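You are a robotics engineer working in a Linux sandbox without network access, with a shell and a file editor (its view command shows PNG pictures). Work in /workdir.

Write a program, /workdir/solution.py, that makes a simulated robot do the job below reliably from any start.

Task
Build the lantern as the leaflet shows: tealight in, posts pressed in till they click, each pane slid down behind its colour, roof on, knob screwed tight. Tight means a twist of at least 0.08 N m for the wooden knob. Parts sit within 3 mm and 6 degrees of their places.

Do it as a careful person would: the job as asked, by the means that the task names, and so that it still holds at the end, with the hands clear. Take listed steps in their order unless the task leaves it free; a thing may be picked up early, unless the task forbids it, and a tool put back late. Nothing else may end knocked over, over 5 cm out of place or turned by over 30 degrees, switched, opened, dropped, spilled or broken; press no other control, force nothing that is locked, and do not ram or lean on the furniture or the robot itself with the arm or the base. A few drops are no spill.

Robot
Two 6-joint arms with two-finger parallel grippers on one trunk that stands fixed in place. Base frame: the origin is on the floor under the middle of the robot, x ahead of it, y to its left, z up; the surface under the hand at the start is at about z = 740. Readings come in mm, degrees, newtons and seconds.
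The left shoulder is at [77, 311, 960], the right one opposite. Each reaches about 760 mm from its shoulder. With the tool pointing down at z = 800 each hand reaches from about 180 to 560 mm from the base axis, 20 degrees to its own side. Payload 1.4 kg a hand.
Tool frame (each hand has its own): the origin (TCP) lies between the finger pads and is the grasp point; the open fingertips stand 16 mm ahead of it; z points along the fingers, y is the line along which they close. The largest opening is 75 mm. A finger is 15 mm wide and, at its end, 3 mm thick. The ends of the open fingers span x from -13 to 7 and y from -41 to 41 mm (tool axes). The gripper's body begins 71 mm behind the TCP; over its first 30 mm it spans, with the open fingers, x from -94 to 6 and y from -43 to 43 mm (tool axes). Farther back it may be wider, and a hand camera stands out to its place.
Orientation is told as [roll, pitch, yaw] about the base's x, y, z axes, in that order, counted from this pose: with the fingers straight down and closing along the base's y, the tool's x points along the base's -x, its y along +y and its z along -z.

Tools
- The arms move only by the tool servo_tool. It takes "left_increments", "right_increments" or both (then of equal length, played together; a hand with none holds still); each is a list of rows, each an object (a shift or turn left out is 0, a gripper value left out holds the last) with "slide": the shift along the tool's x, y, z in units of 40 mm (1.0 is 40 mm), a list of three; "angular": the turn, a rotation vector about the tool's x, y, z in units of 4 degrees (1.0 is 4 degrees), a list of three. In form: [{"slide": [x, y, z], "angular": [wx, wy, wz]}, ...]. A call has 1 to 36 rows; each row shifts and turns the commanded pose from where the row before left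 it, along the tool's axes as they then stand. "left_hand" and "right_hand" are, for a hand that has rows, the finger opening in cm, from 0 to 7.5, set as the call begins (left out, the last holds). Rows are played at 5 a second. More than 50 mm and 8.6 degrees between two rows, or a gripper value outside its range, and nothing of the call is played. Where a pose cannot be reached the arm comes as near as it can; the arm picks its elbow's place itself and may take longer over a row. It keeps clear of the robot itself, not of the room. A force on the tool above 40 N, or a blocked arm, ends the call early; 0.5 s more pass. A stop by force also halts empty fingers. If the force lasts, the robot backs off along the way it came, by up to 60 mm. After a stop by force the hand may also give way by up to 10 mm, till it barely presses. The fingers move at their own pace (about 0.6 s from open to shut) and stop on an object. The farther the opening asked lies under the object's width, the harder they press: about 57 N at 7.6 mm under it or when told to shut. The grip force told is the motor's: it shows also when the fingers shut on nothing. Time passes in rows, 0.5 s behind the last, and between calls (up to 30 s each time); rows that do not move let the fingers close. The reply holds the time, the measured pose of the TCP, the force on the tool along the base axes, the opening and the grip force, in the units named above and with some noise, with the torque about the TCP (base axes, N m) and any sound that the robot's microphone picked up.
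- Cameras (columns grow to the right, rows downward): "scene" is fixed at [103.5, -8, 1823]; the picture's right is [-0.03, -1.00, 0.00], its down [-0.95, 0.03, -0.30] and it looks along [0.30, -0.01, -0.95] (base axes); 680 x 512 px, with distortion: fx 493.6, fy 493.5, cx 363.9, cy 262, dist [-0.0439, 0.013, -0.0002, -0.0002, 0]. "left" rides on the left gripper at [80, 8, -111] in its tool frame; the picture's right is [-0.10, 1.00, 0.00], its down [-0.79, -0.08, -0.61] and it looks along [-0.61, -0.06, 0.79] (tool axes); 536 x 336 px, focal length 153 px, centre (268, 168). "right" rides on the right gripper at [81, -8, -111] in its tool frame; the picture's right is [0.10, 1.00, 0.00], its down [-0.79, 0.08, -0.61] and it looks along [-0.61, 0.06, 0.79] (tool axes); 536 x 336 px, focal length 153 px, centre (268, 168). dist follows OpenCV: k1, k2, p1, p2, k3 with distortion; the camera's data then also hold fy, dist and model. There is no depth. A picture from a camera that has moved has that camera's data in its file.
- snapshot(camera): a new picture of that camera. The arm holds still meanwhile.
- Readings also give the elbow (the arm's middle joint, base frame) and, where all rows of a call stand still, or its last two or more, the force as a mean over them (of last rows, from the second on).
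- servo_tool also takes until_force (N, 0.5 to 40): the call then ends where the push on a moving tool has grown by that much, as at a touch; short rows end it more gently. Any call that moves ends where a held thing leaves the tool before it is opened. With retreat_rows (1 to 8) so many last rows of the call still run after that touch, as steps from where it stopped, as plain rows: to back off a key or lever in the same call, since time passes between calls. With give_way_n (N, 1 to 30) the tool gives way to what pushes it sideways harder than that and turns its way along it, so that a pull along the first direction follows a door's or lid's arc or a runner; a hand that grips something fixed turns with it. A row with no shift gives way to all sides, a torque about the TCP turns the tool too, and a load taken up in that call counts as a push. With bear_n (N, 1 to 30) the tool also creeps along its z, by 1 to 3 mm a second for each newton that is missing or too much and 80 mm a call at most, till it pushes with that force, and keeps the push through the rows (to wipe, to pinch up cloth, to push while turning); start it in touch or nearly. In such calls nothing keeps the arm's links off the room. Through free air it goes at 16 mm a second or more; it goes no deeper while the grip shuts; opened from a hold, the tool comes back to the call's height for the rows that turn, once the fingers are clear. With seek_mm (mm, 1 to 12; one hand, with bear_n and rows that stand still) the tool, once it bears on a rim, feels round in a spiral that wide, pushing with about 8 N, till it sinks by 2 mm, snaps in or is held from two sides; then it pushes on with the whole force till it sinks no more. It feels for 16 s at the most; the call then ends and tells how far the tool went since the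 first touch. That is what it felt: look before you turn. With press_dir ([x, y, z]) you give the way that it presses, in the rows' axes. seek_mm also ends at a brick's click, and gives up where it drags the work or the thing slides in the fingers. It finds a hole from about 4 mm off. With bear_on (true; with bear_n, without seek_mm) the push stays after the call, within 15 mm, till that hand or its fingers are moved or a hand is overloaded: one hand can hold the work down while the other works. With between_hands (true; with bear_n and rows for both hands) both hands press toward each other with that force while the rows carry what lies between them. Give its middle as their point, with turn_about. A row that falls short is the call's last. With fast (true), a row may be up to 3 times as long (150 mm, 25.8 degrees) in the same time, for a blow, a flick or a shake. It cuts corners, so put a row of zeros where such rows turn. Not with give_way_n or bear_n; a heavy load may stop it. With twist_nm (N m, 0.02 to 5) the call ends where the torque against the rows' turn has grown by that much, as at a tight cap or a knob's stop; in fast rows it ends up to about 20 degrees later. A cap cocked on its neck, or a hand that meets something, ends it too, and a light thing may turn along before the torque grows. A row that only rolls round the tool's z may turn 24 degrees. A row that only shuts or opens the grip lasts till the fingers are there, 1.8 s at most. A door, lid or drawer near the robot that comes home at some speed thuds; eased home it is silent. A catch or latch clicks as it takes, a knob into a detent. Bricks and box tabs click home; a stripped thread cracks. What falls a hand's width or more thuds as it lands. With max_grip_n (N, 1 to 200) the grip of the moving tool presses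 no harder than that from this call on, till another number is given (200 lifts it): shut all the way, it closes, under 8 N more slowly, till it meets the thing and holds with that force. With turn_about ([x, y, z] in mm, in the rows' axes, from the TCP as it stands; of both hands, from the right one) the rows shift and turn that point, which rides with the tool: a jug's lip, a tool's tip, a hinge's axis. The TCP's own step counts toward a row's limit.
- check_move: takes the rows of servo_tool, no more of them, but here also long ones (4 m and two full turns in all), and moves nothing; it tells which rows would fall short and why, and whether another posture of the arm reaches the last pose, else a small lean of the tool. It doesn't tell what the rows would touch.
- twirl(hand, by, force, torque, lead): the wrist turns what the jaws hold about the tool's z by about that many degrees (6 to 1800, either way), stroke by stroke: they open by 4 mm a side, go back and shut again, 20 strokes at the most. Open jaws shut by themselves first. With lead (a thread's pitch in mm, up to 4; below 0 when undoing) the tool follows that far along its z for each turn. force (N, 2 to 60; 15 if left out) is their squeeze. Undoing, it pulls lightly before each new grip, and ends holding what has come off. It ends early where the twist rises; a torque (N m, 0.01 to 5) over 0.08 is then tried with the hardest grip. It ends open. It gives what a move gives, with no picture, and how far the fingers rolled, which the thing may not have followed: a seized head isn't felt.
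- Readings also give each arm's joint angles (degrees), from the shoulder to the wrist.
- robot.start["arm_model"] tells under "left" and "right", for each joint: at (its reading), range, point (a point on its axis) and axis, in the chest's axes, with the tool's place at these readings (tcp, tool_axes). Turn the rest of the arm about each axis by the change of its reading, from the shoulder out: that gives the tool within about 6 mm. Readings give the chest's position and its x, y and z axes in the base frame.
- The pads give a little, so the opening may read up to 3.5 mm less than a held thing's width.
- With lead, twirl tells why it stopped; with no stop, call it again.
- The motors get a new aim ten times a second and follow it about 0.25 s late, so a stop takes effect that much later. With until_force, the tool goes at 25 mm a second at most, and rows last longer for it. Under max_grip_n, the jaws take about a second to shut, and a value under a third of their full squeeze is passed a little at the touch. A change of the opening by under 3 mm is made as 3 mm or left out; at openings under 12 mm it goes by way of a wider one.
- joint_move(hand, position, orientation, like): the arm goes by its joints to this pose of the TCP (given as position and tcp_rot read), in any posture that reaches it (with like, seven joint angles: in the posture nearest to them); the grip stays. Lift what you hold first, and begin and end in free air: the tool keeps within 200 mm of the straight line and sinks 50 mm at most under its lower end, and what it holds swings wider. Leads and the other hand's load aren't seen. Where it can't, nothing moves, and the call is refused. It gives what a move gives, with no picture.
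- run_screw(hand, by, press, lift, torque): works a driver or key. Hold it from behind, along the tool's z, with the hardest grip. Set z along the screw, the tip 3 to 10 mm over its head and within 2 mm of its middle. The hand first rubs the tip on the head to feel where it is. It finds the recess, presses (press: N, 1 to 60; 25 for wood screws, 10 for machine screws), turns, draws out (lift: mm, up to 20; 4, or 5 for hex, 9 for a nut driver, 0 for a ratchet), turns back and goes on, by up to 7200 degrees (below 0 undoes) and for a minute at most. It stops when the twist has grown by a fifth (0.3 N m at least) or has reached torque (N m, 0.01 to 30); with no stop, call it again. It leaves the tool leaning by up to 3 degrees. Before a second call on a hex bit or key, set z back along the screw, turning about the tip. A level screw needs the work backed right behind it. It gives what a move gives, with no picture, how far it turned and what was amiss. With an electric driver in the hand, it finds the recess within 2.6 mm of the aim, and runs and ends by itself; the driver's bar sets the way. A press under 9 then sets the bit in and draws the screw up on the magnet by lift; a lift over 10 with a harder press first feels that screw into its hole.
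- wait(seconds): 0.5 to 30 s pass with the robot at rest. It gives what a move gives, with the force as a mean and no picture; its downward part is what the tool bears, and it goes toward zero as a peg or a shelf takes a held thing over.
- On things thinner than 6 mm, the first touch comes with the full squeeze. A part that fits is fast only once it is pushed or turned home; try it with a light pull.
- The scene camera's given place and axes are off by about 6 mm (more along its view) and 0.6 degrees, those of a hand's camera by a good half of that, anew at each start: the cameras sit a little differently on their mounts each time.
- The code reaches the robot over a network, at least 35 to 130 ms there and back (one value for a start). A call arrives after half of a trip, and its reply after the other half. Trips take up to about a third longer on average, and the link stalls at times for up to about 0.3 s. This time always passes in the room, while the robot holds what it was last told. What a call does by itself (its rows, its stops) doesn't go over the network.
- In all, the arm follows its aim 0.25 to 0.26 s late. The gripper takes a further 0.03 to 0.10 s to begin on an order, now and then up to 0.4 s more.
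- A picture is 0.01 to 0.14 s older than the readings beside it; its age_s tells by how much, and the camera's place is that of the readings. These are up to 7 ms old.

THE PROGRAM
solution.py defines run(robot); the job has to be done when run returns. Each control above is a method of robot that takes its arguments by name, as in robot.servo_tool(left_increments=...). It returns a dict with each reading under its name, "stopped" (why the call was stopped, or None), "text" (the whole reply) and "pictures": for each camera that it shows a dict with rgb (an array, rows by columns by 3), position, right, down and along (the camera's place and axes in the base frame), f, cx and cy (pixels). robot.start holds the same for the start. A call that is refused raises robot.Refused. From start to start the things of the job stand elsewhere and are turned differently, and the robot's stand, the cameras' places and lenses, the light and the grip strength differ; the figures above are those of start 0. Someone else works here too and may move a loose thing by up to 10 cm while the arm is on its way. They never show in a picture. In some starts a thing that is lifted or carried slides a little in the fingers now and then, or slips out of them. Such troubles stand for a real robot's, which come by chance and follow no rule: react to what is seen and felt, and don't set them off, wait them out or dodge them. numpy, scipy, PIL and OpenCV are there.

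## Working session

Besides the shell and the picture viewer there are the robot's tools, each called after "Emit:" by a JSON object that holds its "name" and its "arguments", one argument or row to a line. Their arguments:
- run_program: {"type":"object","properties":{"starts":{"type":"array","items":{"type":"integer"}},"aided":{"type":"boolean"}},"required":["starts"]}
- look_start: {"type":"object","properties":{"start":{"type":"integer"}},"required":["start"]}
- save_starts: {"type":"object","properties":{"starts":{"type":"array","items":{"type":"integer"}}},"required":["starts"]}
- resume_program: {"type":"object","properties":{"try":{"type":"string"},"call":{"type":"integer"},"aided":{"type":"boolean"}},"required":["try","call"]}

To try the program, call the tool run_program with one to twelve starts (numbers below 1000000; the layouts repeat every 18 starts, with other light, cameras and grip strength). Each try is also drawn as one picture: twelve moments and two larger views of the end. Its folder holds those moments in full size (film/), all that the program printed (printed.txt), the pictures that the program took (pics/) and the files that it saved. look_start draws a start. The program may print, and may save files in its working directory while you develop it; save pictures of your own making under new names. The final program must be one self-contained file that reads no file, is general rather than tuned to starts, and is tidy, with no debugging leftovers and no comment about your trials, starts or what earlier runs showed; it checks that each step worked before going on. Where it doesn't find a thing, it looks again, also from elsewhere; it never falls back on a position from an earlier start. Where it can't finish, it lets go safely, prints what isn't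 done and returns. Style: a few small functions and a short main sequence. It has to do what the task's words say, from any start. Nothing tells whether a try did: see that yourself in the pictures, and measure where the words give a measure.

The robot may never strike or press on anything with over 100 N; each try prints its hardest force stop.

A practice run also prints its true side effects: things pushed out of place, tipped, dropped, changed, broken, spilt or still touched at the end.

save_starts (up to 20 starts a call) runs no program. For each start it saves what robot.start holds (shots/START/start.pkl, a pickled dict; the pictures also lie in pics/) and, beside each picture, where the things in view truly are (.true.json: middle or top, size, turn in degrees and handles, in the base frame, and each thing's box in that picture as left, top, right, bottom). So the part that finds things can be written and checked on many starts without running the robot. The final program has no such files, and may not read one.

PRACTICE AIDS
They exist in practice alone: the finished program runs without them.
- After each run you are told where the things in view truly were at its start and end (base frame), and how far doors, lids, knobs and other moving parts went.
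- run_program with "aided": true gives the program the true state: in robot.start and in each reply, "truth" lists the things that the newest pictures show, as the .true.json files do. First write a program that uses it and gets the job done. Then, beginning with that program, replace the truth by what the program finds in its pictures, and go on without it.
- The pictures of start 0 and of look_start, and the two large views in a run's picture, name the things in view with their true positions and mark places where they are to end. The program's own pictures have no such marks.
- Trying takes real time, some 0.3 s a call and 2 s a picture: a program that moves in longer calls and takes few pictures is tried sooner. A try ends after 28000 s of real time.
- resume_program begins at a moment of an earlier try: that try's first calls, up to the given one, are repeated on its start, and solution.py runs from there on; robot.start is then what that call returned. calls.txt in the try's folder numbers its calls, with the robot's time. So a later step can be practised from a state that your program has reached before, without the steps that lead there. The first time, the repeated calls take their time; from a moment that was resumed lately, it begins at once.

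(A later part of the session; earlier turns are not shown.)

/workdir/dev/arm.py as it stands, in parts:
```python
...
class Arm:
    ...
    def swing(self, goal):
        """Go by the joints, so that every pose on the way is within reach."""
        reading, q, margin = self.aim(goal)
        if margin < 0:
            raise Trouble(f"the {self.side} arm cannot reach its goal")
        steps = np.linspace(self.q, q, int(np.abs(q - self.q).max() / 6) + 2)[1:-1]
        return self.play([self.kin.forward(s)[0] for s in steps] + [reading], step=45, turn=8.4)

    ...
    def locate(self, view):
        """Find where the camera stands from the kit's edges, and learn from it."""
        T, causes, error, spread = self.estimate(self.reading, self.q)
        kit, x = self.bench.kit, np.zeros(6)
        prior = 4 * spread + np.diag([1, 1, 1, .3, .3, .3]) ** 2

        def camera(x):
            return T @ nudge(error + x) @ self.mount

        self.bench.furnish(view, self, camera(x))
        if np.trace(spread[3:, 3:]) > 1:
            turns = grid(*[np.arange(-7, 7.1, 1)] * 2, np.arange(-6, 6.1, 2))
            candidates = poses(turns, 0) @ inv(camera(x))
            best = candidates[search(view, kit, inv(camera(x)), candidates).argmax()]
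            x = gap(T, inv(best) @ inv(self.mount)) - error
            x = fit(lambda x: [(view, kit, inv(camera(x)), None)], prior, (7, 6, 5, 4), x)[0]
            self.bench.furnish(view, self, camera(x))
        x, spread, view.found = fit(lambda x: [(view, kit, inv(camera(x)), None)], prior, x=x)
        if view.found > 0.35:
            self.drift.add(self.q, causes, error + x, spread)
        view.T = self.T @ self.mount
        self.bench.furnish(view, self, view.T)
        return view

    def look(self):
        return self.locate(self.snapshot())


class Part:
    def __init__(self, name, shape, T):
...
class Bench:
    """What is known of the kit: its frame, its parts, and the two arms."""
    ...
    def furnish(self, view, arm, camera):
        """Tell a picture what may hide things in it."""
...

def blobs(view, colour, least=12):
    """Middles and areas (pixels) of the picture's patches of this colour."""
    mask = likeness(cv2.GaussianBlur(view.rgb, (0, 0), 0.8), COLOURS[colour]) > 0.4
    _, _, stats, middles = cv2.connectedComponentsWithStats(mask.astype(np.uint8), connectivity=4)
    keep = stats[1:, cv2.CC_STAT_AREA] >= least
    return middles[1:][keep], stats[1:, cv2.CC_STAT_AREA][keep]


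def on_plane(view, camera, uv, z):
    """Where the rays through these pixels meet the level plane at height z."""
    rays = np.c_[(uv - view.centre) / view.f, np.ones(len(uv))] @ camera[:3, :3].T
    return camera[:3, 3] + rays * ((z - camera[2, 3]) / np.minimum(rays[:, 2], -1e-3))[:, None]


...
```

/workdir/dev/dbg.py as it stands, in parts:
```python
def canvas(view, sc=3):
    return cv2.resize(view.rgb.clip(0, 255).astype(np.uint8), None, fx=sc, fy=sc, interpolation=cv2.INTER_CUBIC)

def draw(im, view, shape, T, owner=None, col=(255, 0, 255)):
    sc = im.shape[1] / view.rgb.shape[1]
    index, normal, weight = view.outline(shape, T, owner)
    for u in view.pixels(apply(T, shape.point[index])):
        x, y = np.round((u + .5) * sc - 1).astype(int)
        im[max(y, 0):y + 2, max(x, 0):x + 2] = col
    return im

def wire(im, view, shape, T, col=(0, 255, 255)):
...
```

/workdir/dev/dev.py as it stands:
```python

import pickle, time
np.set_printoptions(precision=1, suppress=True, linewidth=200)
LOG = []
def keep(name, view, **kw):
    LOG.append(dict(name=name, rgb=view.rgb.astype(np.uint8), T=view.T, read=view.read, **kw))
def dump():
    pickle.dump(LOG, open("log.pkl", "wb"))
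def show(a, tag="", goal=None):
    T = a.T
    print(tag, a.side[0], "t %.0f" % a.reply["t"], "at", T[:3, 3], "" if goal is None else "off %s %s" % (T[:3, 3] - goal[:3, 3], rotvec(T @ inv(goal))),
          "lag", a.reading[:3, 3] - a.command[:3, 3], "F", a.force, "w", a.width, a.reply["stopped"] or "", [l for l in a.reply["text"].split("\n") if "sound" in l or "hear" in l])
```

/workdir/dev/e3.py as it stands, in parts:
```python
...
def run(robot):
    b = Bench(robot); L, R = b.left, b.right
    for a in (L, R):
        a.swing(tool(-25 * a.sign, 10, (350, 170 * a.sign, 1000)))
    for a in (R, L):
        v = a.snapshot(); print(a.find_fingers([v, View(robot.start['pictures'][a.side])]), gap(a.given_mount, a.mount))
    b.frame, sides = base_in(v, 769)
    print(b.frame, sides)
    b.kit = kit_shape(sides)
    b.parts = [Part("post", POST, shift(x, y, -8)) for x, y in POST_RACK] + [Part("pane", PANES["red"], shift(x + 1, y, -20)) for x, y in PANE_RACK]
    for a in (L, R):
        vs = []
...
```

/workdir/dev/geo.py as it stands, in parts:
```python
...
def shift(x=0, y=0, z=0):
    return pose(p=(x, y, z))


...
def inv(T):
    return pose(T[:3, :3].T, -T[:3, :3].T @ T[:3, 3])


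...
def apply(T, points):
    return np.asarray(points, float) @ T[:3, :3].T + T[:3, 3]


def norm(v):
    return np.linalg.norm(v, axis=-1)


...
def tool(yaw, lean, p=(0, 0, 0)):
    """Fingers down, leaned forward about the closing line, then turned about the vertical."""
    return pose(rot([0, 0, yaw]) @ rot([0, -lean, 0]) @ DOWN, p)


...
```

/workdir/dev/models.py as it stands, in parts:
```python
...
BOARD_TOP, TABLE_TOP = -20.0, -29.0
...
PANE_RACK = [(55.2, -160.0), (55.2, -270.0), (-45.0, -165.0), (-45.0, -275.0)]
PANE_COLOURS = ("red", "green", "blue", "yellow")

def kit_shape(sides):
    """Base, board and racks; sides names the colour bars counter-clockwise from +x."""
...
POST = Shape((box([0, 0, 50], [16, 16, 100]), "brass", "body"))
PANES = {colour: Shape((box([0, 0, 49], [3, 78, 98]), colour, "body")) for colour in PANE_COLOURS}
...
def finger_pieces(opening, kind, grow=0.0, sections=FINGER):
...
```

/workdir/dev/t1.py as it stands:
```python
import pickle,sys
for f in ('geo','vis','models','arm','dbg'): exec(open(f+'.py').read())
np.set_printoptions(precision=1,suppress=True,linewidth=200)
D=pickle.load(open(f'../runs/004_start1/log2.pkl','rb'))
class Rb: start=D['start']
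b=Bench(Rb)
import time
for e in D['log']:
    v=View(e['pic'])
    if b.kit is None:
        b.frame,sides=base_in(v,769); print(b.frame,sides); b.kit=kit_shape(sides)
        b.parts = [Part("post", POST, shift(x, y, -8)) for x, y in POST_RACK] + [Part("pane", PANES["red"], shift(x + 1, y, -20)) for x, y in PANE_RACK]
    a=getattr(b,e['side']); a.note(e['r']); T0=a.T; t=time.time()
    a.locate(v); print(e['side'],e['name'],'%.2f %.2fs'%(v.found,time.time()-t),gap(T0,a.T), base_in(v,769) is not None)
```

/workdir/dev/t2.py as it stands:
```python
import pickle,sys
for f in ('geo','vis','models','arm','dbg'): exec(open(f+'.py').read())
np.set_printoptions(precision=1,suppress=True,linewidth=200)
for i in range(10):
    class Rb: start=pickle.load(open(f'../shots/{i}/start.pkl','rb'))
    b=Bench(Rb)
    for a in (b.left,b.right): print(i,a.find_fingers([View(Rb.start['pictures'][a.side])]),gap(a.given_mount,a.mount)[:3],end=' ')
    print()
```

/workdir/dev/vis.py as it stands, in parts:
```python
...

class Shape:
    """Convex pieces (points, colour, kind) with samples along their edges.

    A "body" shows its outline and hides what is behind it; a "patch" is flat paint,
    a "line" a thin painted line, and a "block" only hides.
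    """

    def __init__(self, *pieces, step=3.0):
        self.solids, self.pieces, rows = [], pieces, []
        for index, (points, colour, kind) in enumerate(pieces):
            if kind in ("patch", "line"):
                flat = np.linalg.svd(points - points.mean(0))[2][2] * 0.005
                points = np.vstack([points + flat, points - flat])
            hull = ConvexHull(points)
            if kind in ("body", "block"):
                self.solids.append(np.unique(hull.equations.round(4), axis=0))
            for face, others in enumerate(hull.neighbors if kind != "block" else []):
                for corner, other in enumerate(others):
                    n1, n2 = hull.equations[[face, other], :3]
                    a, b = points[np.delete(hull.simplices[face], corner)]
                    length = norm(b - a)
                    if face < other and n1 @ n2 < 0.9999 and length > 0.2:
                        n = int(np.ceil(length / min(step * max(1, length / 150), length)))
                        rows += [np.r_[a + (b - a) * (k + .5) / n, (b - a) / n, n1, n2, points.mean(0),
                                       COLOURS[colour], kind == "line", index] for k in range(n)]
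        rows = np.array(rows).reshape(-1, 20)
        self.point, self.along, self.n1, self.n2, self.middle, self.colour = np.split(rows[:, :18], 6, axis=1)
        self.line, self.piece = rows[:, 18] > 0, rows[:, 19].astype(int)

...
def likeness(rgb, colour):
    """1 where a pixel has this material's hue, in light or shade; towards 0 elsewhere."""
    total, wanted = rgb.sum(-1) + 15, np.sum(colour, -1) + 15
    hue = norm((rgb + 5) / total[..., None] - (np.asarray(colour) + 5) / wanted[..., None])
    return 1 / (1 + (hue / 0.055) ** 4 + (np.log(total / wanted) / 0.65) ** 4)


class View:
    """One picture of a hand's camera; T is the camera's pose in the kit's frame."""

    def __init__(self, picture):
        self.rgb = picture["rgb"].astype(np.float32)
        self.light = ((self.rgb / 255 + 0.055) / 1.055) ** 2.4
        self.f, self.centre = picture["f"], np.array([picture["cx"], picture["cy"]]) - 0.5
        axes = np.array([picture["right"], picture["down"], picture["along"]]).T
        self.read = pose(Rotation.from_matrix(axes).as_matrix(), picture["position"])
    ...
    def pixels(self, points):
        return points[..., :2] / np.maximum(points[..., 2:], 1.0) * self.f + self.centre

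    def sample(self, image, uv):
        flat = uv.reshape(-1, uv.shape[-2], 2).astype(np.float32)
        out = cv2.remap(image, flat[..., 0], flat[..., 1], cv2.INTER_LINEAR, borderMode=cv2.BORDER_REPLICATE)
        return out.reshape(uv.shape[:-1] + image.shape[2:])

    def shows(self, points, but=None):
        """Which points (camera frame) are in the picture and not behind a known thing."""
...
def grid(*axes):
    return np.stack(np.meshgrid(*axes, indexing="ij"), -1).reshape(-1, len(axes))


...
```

```bash
cd /workdir/dev && ls ../runs/005_start2/pics; cat > ld.py <<'E'
import pickle,sys,json,glob,os
for f in ('geo','vis','models','arm','dbg'): exec(open('/workdir/dev/'+f+'.py').read())
np.set_printoptions(precision=1,suppress=True,linewidth=200)
def load(png):
    p=json.load(open(png[:-3]+'json')); p['rgb']=cv2.imread(png)[...,::-1]; return View(p)
def save(ims,cols=1,name='a'):
    ims=list(ims)
    while len(ims)%cols: ims.append(ims[0]*0)
    cv2.imwrite(f'/workdir/tmp/{name}.png',np.vstack([np.hstack(ims[i:i+cols]) for i in range(0,len(ims),cols)])[...,::-1])
def logged(e):
    v=View(dict(rgb=e['rgb'],f=152.6,cx=268,cy=168,right=[1,0,0],down=[0,1,0],along=[0,0,1],position=[0,0,0])); v.T=e['T']; return v
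E
python3 - <<'E'
exec(open('ld.py').read())
v=load(sorted(glob.glob('../runs/005_start2/pics/*left.png'))[-1])
for c in PANE_COLOURS:
    m,a=blobs(v,c); print(c,m.tolist(),a,on_plane(v,v.read,m,769).round().tolist())
save([canvas(v,2)])
E
```

```text
000_left.json
000_left.png
000_right.json
000_right.png
000_scene.json
000_scene.png
003_right.json
003_right.png
004_left.json
004_left.png
red [[229.5, 140.5], [172.03571428571428, 175.39285714285714], [163.73684210526315, 190.8421052631579]] [46 28 57] [[425.0, 10.0, 769.0], [437.0, -247.0, 769.0], [477.0, -355.0, 769.0]]
green [[258.37142857142857, 145.82857142857142]] [35] [[480.0, 65.0, 769.0]]
blue [] [] []
yellow [[189.29142857142858, 175.74857142857144]] [175] [[467.0, -201.0, 769.0]]
```

View /workdir/tmp/a.png

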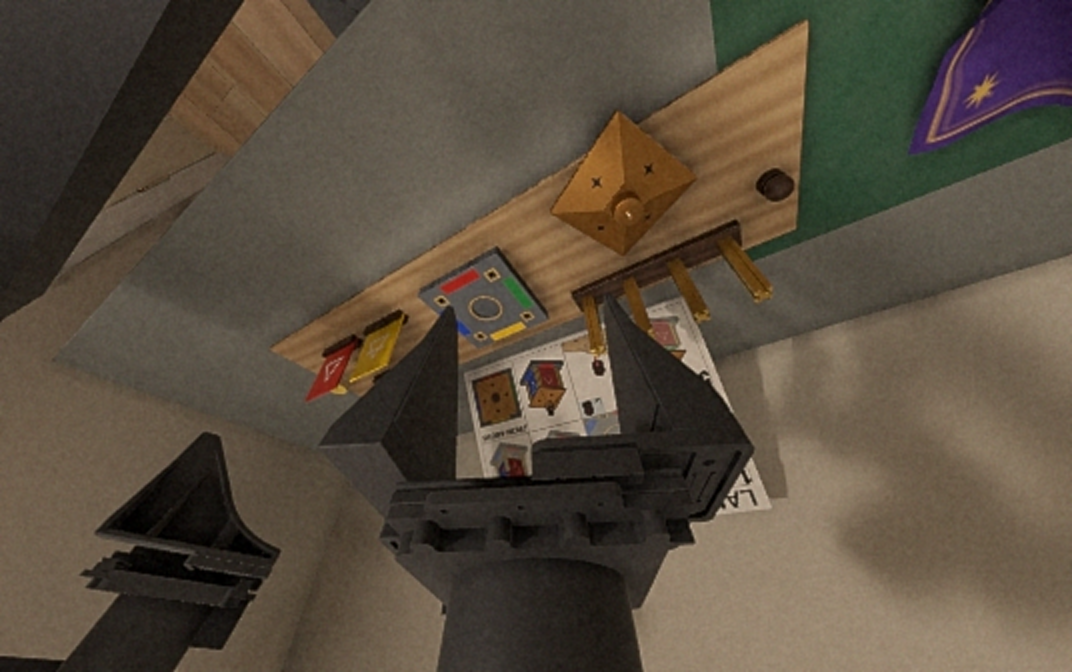

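```bash
cd /workdir/dev && cat > m9.py <<'E'
exec(open('ld.py').read())
np.set_printoptions(precision=3)
def truth(i):
    th={}
    for c in ['scene','left','right']:
        for t in json.load(open(f'../shots/{i}/pics/000_{c}.true.json'))['things']: th[t['name']]=t
    return th
def med(v,P):
    C=apply(inv(v.T),P); ok=v.shows(C)
    return np.median(v.sample(v.rgb,v.pixels(C[ok])),0) if ok.sum()>3 else np.full(3,np.nan)
def g(x,y,z): return grid(np.atleast_1d(x),np.atleast_1d(y),np.atleast_1d(z)).astype(float)
L=np.linspace
rows=[]
for i in range(18):
    class Rb: start=pickle.load(open(f'../shots/{i}/start.pkl','rb'))
    b=Bench(Rb); th=truth(i); B=np.array(th["blue glass pane"]["centre"]) + [-57, 160, -29]
    b.frame=shift(*B); b.kit=kit_shape(['yellow','green','red','blue'])
    b.parts=[Part("pane", PANES["red"], shift(x + 1, y, -20)) for x, y in PANE_RACK]
    for a in (b.left,b.right):
        v=a.locate(View(Rb.start['pictures'][a.side]))
        r=dict(wood=med(v,g(L(-95,95,12),L(-390,390,40),-20)),slate=med(v,g([-35,35],L(-25,25,8),0)),grip=np.median(v.rgb[300:330,240:300].reshape(-1,3),0),
           red=med(v,g(-47,L(-295,-255,6),[5,65])),blue=med(v,g(53,L(-185,-135,6),[8,70])),green=med(v,g(53,L(-295,-245,6),[8,70])),yellow=med(v,g(-47,L(-190,-140,6),[5,70])),
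           rack=med(v,g([53,56],L(120,330,20),-8)),
           wax=med(v,np.array(th['beeswax tealight']['centre'])-B+g(L(-8,8,3),L(-8,8,3),7)),
           roof=med(v,np.array(th['lantern roof']['centre'])-B+g([-35,35],[-35,35,20,-20],-12)),
           knob=med(v,np.array(th['wooden knob']['centre'])-B+g(L(-4,4,3),L(-4,4,3),0)),
           post=med(v,g(60,[135,195,255,315],L(10,80,9))),
           mat=med(v,g(L(-200,-130,5),L(350,450,5),-29)),table=med(v,g(L(-200,-130,5),L(-300,200,10),-29)))
        if a is b.right:
            for k in('roof','knob','post','mat','rack'): r[k]=r[k]*np.nan
        else:
            for k in('wax','red','blue','green','yellow'): r[k]=r[k]*np.nan
        r['found']=v.found; rows.append(r)
print(np.array([r['found'] for r in rows]).round(2))
def chi(c): return (c+5)/(c.sum(-1,keepdims=True)+15)
for ref in (None,'wood','grip'):
  print('ref',ref)
  gain=1
  if ref: R=np.array([r[ref] for r in rows]); gain=np.nanmedian(R,0)/R
  if ref=='grip': gain=gain/gain.mean(1,keepdims=True)
  for k in rows[0]:
    if k=='found': continue
    C=np.array([r[k] for r in rows])*gain; C=C[~np.isnan(C[:,0])]; m=np.median(C,0)
    h=norm(chi(C)-chi(m)); l=np.log((C.sum(1)+15)/(m.sum()+15))
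    print('  ',k,len(C),m.round(),'hue p50/p90/max',np.percentile(h,[50,90,100]),'lum',np.percentile(l,[0,100]).round(2))
E
python3 m9.py
```

```text
[0.61 0.61 0.49 0.55 0.58 0.64 0.59 0.63 0.59 0.52 0.59 0.55 0.6  0.59 0.6  0.54 0.44 0.63 0.8  0.62 0.51 0.57 0.66 0.77 0.58 0.64 0.41 0.66 0.75 0.58 0.52 0.61 0.61 0.64 0.58 0.62]
ref None
   wood 36 [144. 112.  75.] hue p50/p90/max [0.008 0.02  0.026] lum [-0.22  0.13]
   slate 36 [104. 101.  96.] hue p50/p90/max [0.008 0.018 0.029] lum [-0.22  0.12]
   grip 36 [42. 38. 33.] hue p50/p90/max [0.013 0.025 0.034] lum [-0.28  0.46]
   red 5 [108.  27.  17.] hue p50/p90/max [0.029 0.046 0.052] lum [-0.06  0.15]
   blue 6 [33. 41. 79.] hue p50/p90/max [0.024 0.068 0.098] lum [-0.04  0.16]
numpy/_core/fromnumeric.py:3860: RuntimeWarning: Mean of empty slice.
  return _methods._mean(a, axis=axis, dtype=dtype,
numpy/_core/_methods.py:136: RuntimeWarning: invalid value encountered in divide
  ret = um.true_divide(
Traceback (most recent call last):
  File "/workdir/dev/m9.py", line 45, in <module>
    print('  ',k,len(C),m.round(),'hue p50/p90/max',np.percentile(h,[50,90,100]),'lum',np.percentile(l,[0,100]).round(2))
                                                    ~~~~~~~~~~~~~^^^^^^^^^^^^^^^
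IndexError: index -1 is out of bounds for axis 0 with size 0
```

```bash
cd /workdir/dev && sed -i 's/; m=np.median(C,0)$/\n    if not len(C): continue\n    m=np.median(C,0)/; s/for ref in (None,.wood.,.grip.)/for ref in (None,"wood")/' m9.py && sed -i 's/    b.parts=\[Part.*/    b.parts=[]/' m9.py && python3 m9.py 2>&1 | tail -n +2
```

```text
ref None
   wood 36 [145. 113.  74.] hue p50/p90/max [0.009 0.024 0.045] lum [-0.24  0.12]
   slate 36 [105. 101.  96.] hue p50/p90/max [0.012 0.021 0.11 ] lum [-0.23  0.12]
   grip 36 [42. 38. 33.] hue p50/p90/max [0.013 0.025 0.034] lum [-0.28  0.46]
   red 5 [106.  28.  18.] hue p50/p90/max [0.043 0.072 0.076] lum [-0.05  0.33]
   blue 6 [35. 44. 78.] hue p50/p90/max [0.041 0.09  0.126] lum [-0.05  0.09]
   yellow 18 [150. 112.  17.] hue p50/p90/max [0.013 0.028 0.177] lum [-0.13  0.13]
   rack 17 [63. 47. 31.] hue p50/p90/max [0.02  0.034 0.042] lum [-0.26  0.32]
   wax 18 [189. 154.  67.] hue p50/p90/max [0.01  0.023 0.029] lum [-0.18  0.13]
   roof 16 [131.  83.  37.] hue p50/p90/max [0.016 0.023 0.026] lum [-0.31  0.24]
   knob 16 [66. 49. 37.] hue p50/p90/max [0.011 0.028 0.064] lum [-0.6   0.23]
   post 12 [96. 60. 17.] hue p50/p90/max [0.035 0.061 0.18 ] lum [-0.35  0.48]
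   mat 18 [51. 72. 51.] hue p50/p90/max [0.008 0.013 0.015] lum [-0.19  0.16]
   table 36 [119. 111.  97.] hue p50/p90/max [0.008 0.018 0.024] lum [-0.21  0.12]
ref wood
   wood 36 [145. 113.  74.] hue p50/p90/max [0. 0. 0.] lum [0. 0.]
   slate 36 [103. 103.  99.] hue p50/p90/max [0.006 0.014 0.078] lum [-0.04  0.15]
   grip 36 [42. 39. 34.] hue p50/p90/max [0.006 0.013 0.033] lum [-0.17  0.41]
   red 5 [126.  28.  18.] hue p50/p90/max [0.052 0.119 0.158] lum [-0.15  0.44]
   blue 6 [34. 45. 89.] hue p50/p90/max [0.037 0.088 0.12 ] lum [-0.13  0.29]
   yellow 18 [153. 115.  17.] hue p50/p90/max [0.01  0.028 0.213] lum [-0.19  0.27]
   rack 17 [67. 49. 33.] hue p50/p90/max [0.012 0.033 0.043] lum [-0.21  0.41]
   wax 18 [190. 158.  66.] hue p50/p90/max [0.006 0.021 0.054] lum [-0.12  0.1 ]
   roof 16 [141.  96.  42.] hue p50/p90/max [0.008 0.025 0.027] lum [-0.22  0.06]
   knob 16 [64. 49. 37.] hue p50/p90/max [0.016 0.023 0.06 ] lum [-0.47  0.16]
   post 12 [90. 60. 17.] hue p50/p90/max [0.031 0.064 0.176] lum [-0.2   0.43]
   mat 18 [53. 77. 55.] hue p50/p90/max [0.005 0.011 0.013] lum [-0.09  0.09]
   table 36 [118. 114.  99.] hue p50/p90/max [0.004 0.01  0.031] lum [-0.07  0.12]
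```

```bash
cd /workdir/dev && python3 - <<'E'
s=open('vis.py').read()
a=s.index('COLOURS = '); b=s.index('class Shape')
s=s[:a]+'''# Each material's red, green and blue, and how far its hue and its brightness may stray.
COLOURS = {name: np.array(values) for name, values in dict(
    red=(145, 35, 27, .15, .8), green=(43, 105, 52, .10, .8), blue=(38, 58, 125, .12, .8), yellow=(175, 137, 20, .09, .7),
    slate=(92, 92, 90, .05, .7), inlay=(205, 165, 100, .05, .5), wood=(150, 116, 75, .05, .6), walnut=(54, 39, 29, .08, .65),
    brass=(120, 85, 26, .075, .9), copper=(140, 90, 33, .065, .8), wax=(192, 159, 66, .05, .4),
    finger=(38, 36, 33, .07, .75)).items()}


'''+s[b:]
s=s.replace("reshape(-1, 20)","reshape(-1, 22)").replace("self.point, self.along, self.n1, self.n2, self.middle, self.colour = np.split(rows[:, :18], 6, axis=1)","self.point, self.along, self.n1, self.n2, self.middle = np.split(rows[:, :15], 5, axis=1)").replace("self.line, self.piece = rows[:, 18] > 0, rows[:, 19].astype(int)","self.colour, self.line, self.piece = rows[:, 15:20], rows[:, 20] > 0, rows[:, 21].astype(int)")
a=s.index('    total, wanted ='); b=s.index('class View')
s=s[:a]+'''    total, wanted = rgb.sum(-1) + 15, colour[..., :3].sum(-1) + 15
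    hue = norm((rgb + 5) / total[..., None] - (colour[..., :3] + 5) / wanted[..., None])
    return 1 / (1 + (hue / colour[..., 3]) ** 4 + (np.log(total / wanted) / colour[..., 4]) ** 4)


'''+s[b:]
open('vis.py','w').write(s)
s=open('arm.py').read()
s=s.replace('''        self.bench.furnish(view, self, view.T)
        return view
''','''        self.bench.furnish(view, self, view.T)
        board = apply(inv(view.T), grid(np.arange(-90, 91, 15.0), np.arange(-390, 391, 15.0), [BOARD_TOP]))
        board = view.pixels(board[view.shows(board)])
        if len(board) > 30:     # the board's wood gives the white balance
            gain = COLOURS["wood"][:3] / np.median(view.sample(view.rgb, board), 0)
            view.rgb *= np.clip(gain / gain.mean(), 0.88, 1.12)
        return view
''')
s=s.replace("def blobs(view, colour, least=12)","def blobs(view, colour, least=8)").replace("cv2.GaussianBlur(view.rgb, (0, 0), 0.8), COLOURS[colour]) > 0.4","cv2.GaussianBlur(view.rgb, (0, 0), 0.6), COLOURS[colour]) > 0.35")
open('arm.py','w').write(s)
s=open('e3.py').read()
s=s.replace("a.swing(tool(-25 * a.sign, 10, (350, 170 * a.sign, 1000)))","a.swing(tool(-30 * a.sign, 25, (400, 70 if a is L else -200, 950)))")
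s=s.replace('''    for a in (L, R):
        vs = []''','''    for a in (L, R):
        vs = []''')
open('e3.py','w').write(s)
E
python3 t2.py;  python3 t1.py | awk 'NR>4{print $3,$NF}' | tr '\n' ' '; cat geo.py vis.py models.py arm.py dbg.py dev.py e3.py > ../solution.py
```

```text
0 True [ 3.2 -1.4 -1.1] 0 True [ 0.5  1.  -1.6] 
1 True [ 2.  -2.5 -7. ] 1 True [-0.5  1.9  5.3] 
2 True [ 3.6  1.2 -5.2] 2 True [-0.4  3.3  3.3] 
3 True [-0.4  2.  -2.9] 3 True [ 5.1 -0.1 -1.4] 
4 True [0.7 0.  1.8] 4 False [-1.4 -4.3  1.8] 
5 True [ 1.6  3.1 -1.7] 5 True [-0.7  1.1 -2.1] 
6 True [ 0.6  0.5 -3.7] 6 True [-2.5 -1.7  0.9] 
7 True [ 4.6  0.8 13. ] 7 True [-0.9 -1.6 -7. ] 
8 True [ 0.5  2.8 -1.4] 8 True [-0.8  3.1  5.4] 
9 True [-0.2 -1.3  1.3] 9 True [ 1.9 -1.9  8.8] 
0.79 True 0.79 True 0.79 True 0.80 True 0.77 False 0.83 True 0.85 True 0.80 True 0.79 False 0.82 True 0.80 True 0.85 True 0.77 True 0.79 True 0.79 True 0.81 True 0.76 True 0.82 True 0.78 True 0.79 True 0.78 True 0.81 True 0.80 True 0.83 True 0.82 True 0.82 True 0.83 True 0.71 True 0.73 True 0.72 True 0.73 True 0.77 True 0.86 True 0.80 True 0.85 False 0.78 True 0.89 True 0.78 True 0.86 True 0.86 True 0.83 True 0.89 True 0.86 True 0.86 True 0.88 True 0.83 False 0.86 True 0.88 True 0.84 True 0.80 False 0.81 True 0.87 True 0.83 True 0.80 True 0.82 True 0.82 True 0.83 True 0.82 True 0.83 True 0.58 True 0.80 True 0.75 True 
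```

Emit:
{"name": "run_program", "arguments": {
  "starts": [2]
}}

```text
start 2: the program ran to its end; ended at 54 s after 60 calls; force stops 0; side effects: lantern post is still touched; lantern post does not stay where it was left; picture: runs/006_start2/film.png
truly, at the start (base frame, mm): beeswax tealight middle [510.0, -380.0, 756.0], turned -113.0 degrees; red glass pane middle [442.0, -265.0, 798.0], turned -90.0 degrees; blue glass pane middle [542.0, -150.0, 798.0], turned -90.0 degrees; yellow glass pane middle [442.0, -155.0, 798.0], turned -90.0 degrees; green glass pane middle [542.0, -260.0, 798.0], turned -90.0 degrees; lantern roof middle [434.0, 234.0, 777.0], turned -61.0 degrees; grooved lantern post middle [553.0, 325.0, 807.0], turned -90.0 degrees; grooved lantern post middle [553.0, 265.0, 807.0], turned -90.0 degrees; grooved lantern post middle [553.0, 205.0, 807.0], turned -90.0 degrees; grooved lantern post middle [553.0, 145.0, 807.0], turned -90.0 degrees; wooden knob middle [505.0, 380.0, 766.0], turned -90.0 degrees; purple moon cloth middle [418.0, 605.0, 763.0], its own corners [[350.0, 643.0, 740.0], [337.0, 532.0, 741.0], [557.0, 514.0, 740.0], [476.0, 714.0, 740.0]], 38% lying open; slate lantern base middle [485.0, 10.0, 759.0], turned -90.0 degrees; lantern board middle [485.0, 10.0, 752.0], turned -90.0 degrees
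truly, at the end (base frame, mm): beeswax tealight middle [510.0, -380.0, 756.0], turned -113.0 degrees; red glass pane middle [442.0, -265.0, 798.0], turned -90.0 degrees; blue glass pane middle [542.0, -150.0, 798.0], turned -90.0 degrees; yellow glass pane middle [442.0, -155.0, 798.0], turned -90.0 degrees; green glass pane middle [542.0, -260.0, 798.0], turned -90.0 degrees; lantern roof middle [434.0, 234.0, 777.0], turned -61.0 degrees; grooved lantern post middle [553.0, 325.0, 807.0], turned -90.0 degrees; grooved lantern post middle [553.0, 265.0, 807.0], turned -90.0 degrees; grooved lantern post middle [553.0, 205.0, 807.0], turned -90.0 degrees; grooved lantern post middle [421.0, 96.0, 823.0], turned -87.0 degrees; wooden knob middle [505.0, 380.0, 766.0], turned -90.0 degrees; slate lantern base middle [485.0, 10.0, 759.0], turned -90.0 degrees; lantern board middle [485.0, 10.0, 752.0], turned -90.0 degrees; lantern leaflet middle [724.0, 57.0, 873.0], turned -92.0 degrees
 0.1 0. ] lag [ 0.5 -1.5  1.7] F [ 2.1 -0.1  0.1] w 44.9  []
0.7213505326927699
pre l t 38 at [ 42.9 134.2 105.3] off [-0.1 -0.8  0.3] [ 0.   0.  -0.1] lag [ 0.4 -1.7  1.6] F [ 2.1 -0.1  0.1] w 44.9  []
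at l t 39 at [ 66.2 134.9  81.5] off [ 0.2 -0.1  1.5] [0.1 0.4 0.2] lag [ 0.2 -0.1  1.6] F [ 1.7 -1.1  0. ] w 44.9  []
at l t 40 at [ 65.7 134.1  80.3] off [-0.3 -0.9  0.3] [ 0.1  0.1 -0.1] lag [-0.1 -1.   1.4] F [ 3.3 -0.8  0.5] w 44.9  []
at l t 40 at [ 65.8 134.9  79.9] off [-0.2 -0.1 -0.1] [ 0.1  0.1 -0. ] lag [-0.2 -0.9  1.2] F [ 0.6 -0.9  0.5] w 44.9  []
at l t 41 at [ 64.9 135.8  78.4] off [-1.1  0.8 -1.6] [-0.   0.2  0. ] lag [-1.2 -0.  -0.4] F [ 1.7 -0.9  0.1] w 44.9  []
at l t 42 at [ 65.4 134.9  78.9] off [-0.6 -0.1 -1.1] [-0.1 -0.1 -0.1] lag [-1.5 -0.4 -1. ] F [ 4.2 -1.3  0.6] w 44.9  []
at l t 43 at [ 65.5 134.9  79. ] off [-0.5 -0.1 -1. ] [-0.1 -0.1 -0.1] lag [-1.8 -0.5 -1.7] F [ 1.6 -0.8 -1.5] w 44.9  []
0.7393234279983569
at l t 43 at [ 65.4 134.5  78.3] off [-0.6 -0.5 -1.7] [-0.2 -0.  -0.1] lag [-1.9 -0.4 -1.9] F [ 1.6 -0.8 -1.5] w 44.9  []
shut l t 44 at [ 66.9 134.8  80.2] off [ 0.9 -0.2  0.2] [-0.1 -0.  -0.1] lag [-0.5 -0.2 -0. ] F [-1.   1.3 -0.8] w 15.3  []
t: 44.4
left_position: [554.2, 143.0, 849.7]
left_tcp_rot: [0.2, -44.7, -0.4]
left_wrist_force: [-1.0, 1.3, -0.8]
left_mean force: [-0.95, -0.02, -0.19]
left_wrist_torque: [-0.01, -0.11, 0.04]
left_grip_width: 15.3
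left_grip_force: 57.1
left_joint angles: [21.0, 34.2, 0.0, 99.3, 3.8, 104.6, 15.0]
left_elbow: [217.1, 240.0, 1178.1]
right_position: [457.9, -122.7, 973.8]
right_tcp_rot: [-2.4, -32.4, 62.5]
right_wrist_force: [1.9, 0.1, -0.2]
right_mean force: [1.58, 0.51, -0.73]
right_wrist_torque: [0.02, 0.0, 0.05]
right_grip_width: 75.0
right_grip_force: 0.0
right_joint angles: [20.1, 19.1, 0.0, 86.0, 48.3, 70.8, -37.1]
right_elbow: [160.0, -262.7, 1209.0]
left joints allow a turn about the tool's z of: [130.0, -100.0]
chest position: [-0.1, 0.0, 960.0]
chest axes: [[1.0, 0.0, 0.0], [0.0, 1.0, 0.0], [0.0, 0.0, 1.0]]
0.7160720520101278
shut l t 44 at [ 66.7 134.4  80.2] off [ 0.7 -0.6  0.2] [-0.1 -0.  -0.1] lag [-0.7 -0.3 -0.3] F [-1.   1.3 -0.8] w 15.3  []
up l t 46 at [ 65.1 136.4 107.1]  lag [-0.9  1.4 -2.9] F [-0.7  0.3 -4.2] w 15.3  []
over l t 52 at [-46.4  44.  111.5] off [-0.9  0.4 -1.6] [ 0.2  0.2 -0. ] lag [-3.2  0.3 -2.4] F [ 2.9 -2.3  1.1] w 15.3  []
over l t 52 at [-45.7  43.9 110.7] off [-0.3  0.3 -2.5] [ 0.3  0.3 -0.1] lag [-3.   0.4 -2.5] F [ 2.9 -2.3  1.1] w 15.3  []
```

```bash
cd /workdir/dev && head -20 ../runs/006_start2/printed.txt; python3 - <<'E'
exec(open('ld.py').read())
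L=pickle.load(open('../runs/006_start2/log.pkl','rb'))
print([e['name'] for e in L])
ims=[]
for e in L:
    v=logged(e); im=canvas(v,2.5)
    if e['name']=='side': wire(im,v,Shape(*finger_pieces(e['w'],'body')),inv(v.T)@e['TL'])
    elif e['name'] in('over','watch','up'): draw(im,v,POST,inv(v.T)@e['P'])
    else: continue
    ims.append(im[:620,250:1100])
save(ims,2)
E
```

```text
True [-0.4  3.3  3.3  0.   0.   0. ]
True [ 3.6  1.2 -5.3  0.   0.   0. ]
[[  1.    0.    0.  484.5]
 [ -0.    1.    0.    6.9]
 [  0.    0.    1.  769. ]
 [  0.    0.    0.    1. ]] ['yellow', 'green', 'red', 'blue']
left 0.7961210880256344 [ 2.4 -2.8 -0.5 -0.3 -0.7 -0.4]
left 0.7283659263649261 [-0.  -3.6 -0.6 -0.4 -0.4 -0.1]
left 0.6852820261689767 [ 2.2 -2.3 -1.5  0.1 -0.3 -0.3]
right 0.7578753828844447 [ 7.4 -8.6  1.3  0.2  2.5  1.2]
right 0.7441084326220523 [11.8 -3.4  1.7 -0.7  2.8  1.8]
right 0.7559991922461616 [  7.8 -10.3   5.1   0.9   2.8   0.4]
0.7286338950869425
pre l t 38 at [ 42.8 134.8 105. ] off [-0.2 -0.2 -0. ] [0.2 0.1 0. ] lag [ 0.5 -1.5  1.7] F [ 2.1 -0.1  0.1] w 44.9  []
0.7213505326927699
pre l t 38 at [ 42.9 134.2 105.3] off [-0.1 -0.8  0.3] [ 0.   0.  -0.1] lag [ 0.4 -1.7  1.6] F [ 2.1 -0.1  0.1] w 44.9  []
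at l t 39 at [ 66.2 134.9  81.5] off [ 0.2 -0.1  1.5] [0.1 0.4 0.2] lag [ 0.2 -0.1  1.6] F [ 1.7 -1.1  0. ] w 44.9  []
at l t 40 at [ 65.7 134.1  80.3] off [-0.3 -0.9  0.3] [ 0.1  0.1 -0.1] lag [-0.1 -1.   1.4] F [ 3.3 -0.8  0.5] w 44.9  []
at l t 40 at [ 65.8 134.9  79.9] off [-0.2 -0.1 -0.1] [ 0.1  0.1 -0. ] lag [-0.2 -0.9  1.2] F [ 0.6 -0.9  0.5] w 44.9  []
at l t 41 at [ 64.9 135.8  78.4] off [-1.1  0.8 -1.6] [-0.   0.2  0. ] lag [-1.2 -0.  -0.4] F [ 1.7 -0.9  0.1] w 44.9  []
['side', 'own', 'side', 'own', 'side', 'pre', 'at', 'shut', 'up', 'over', 'watch']
```

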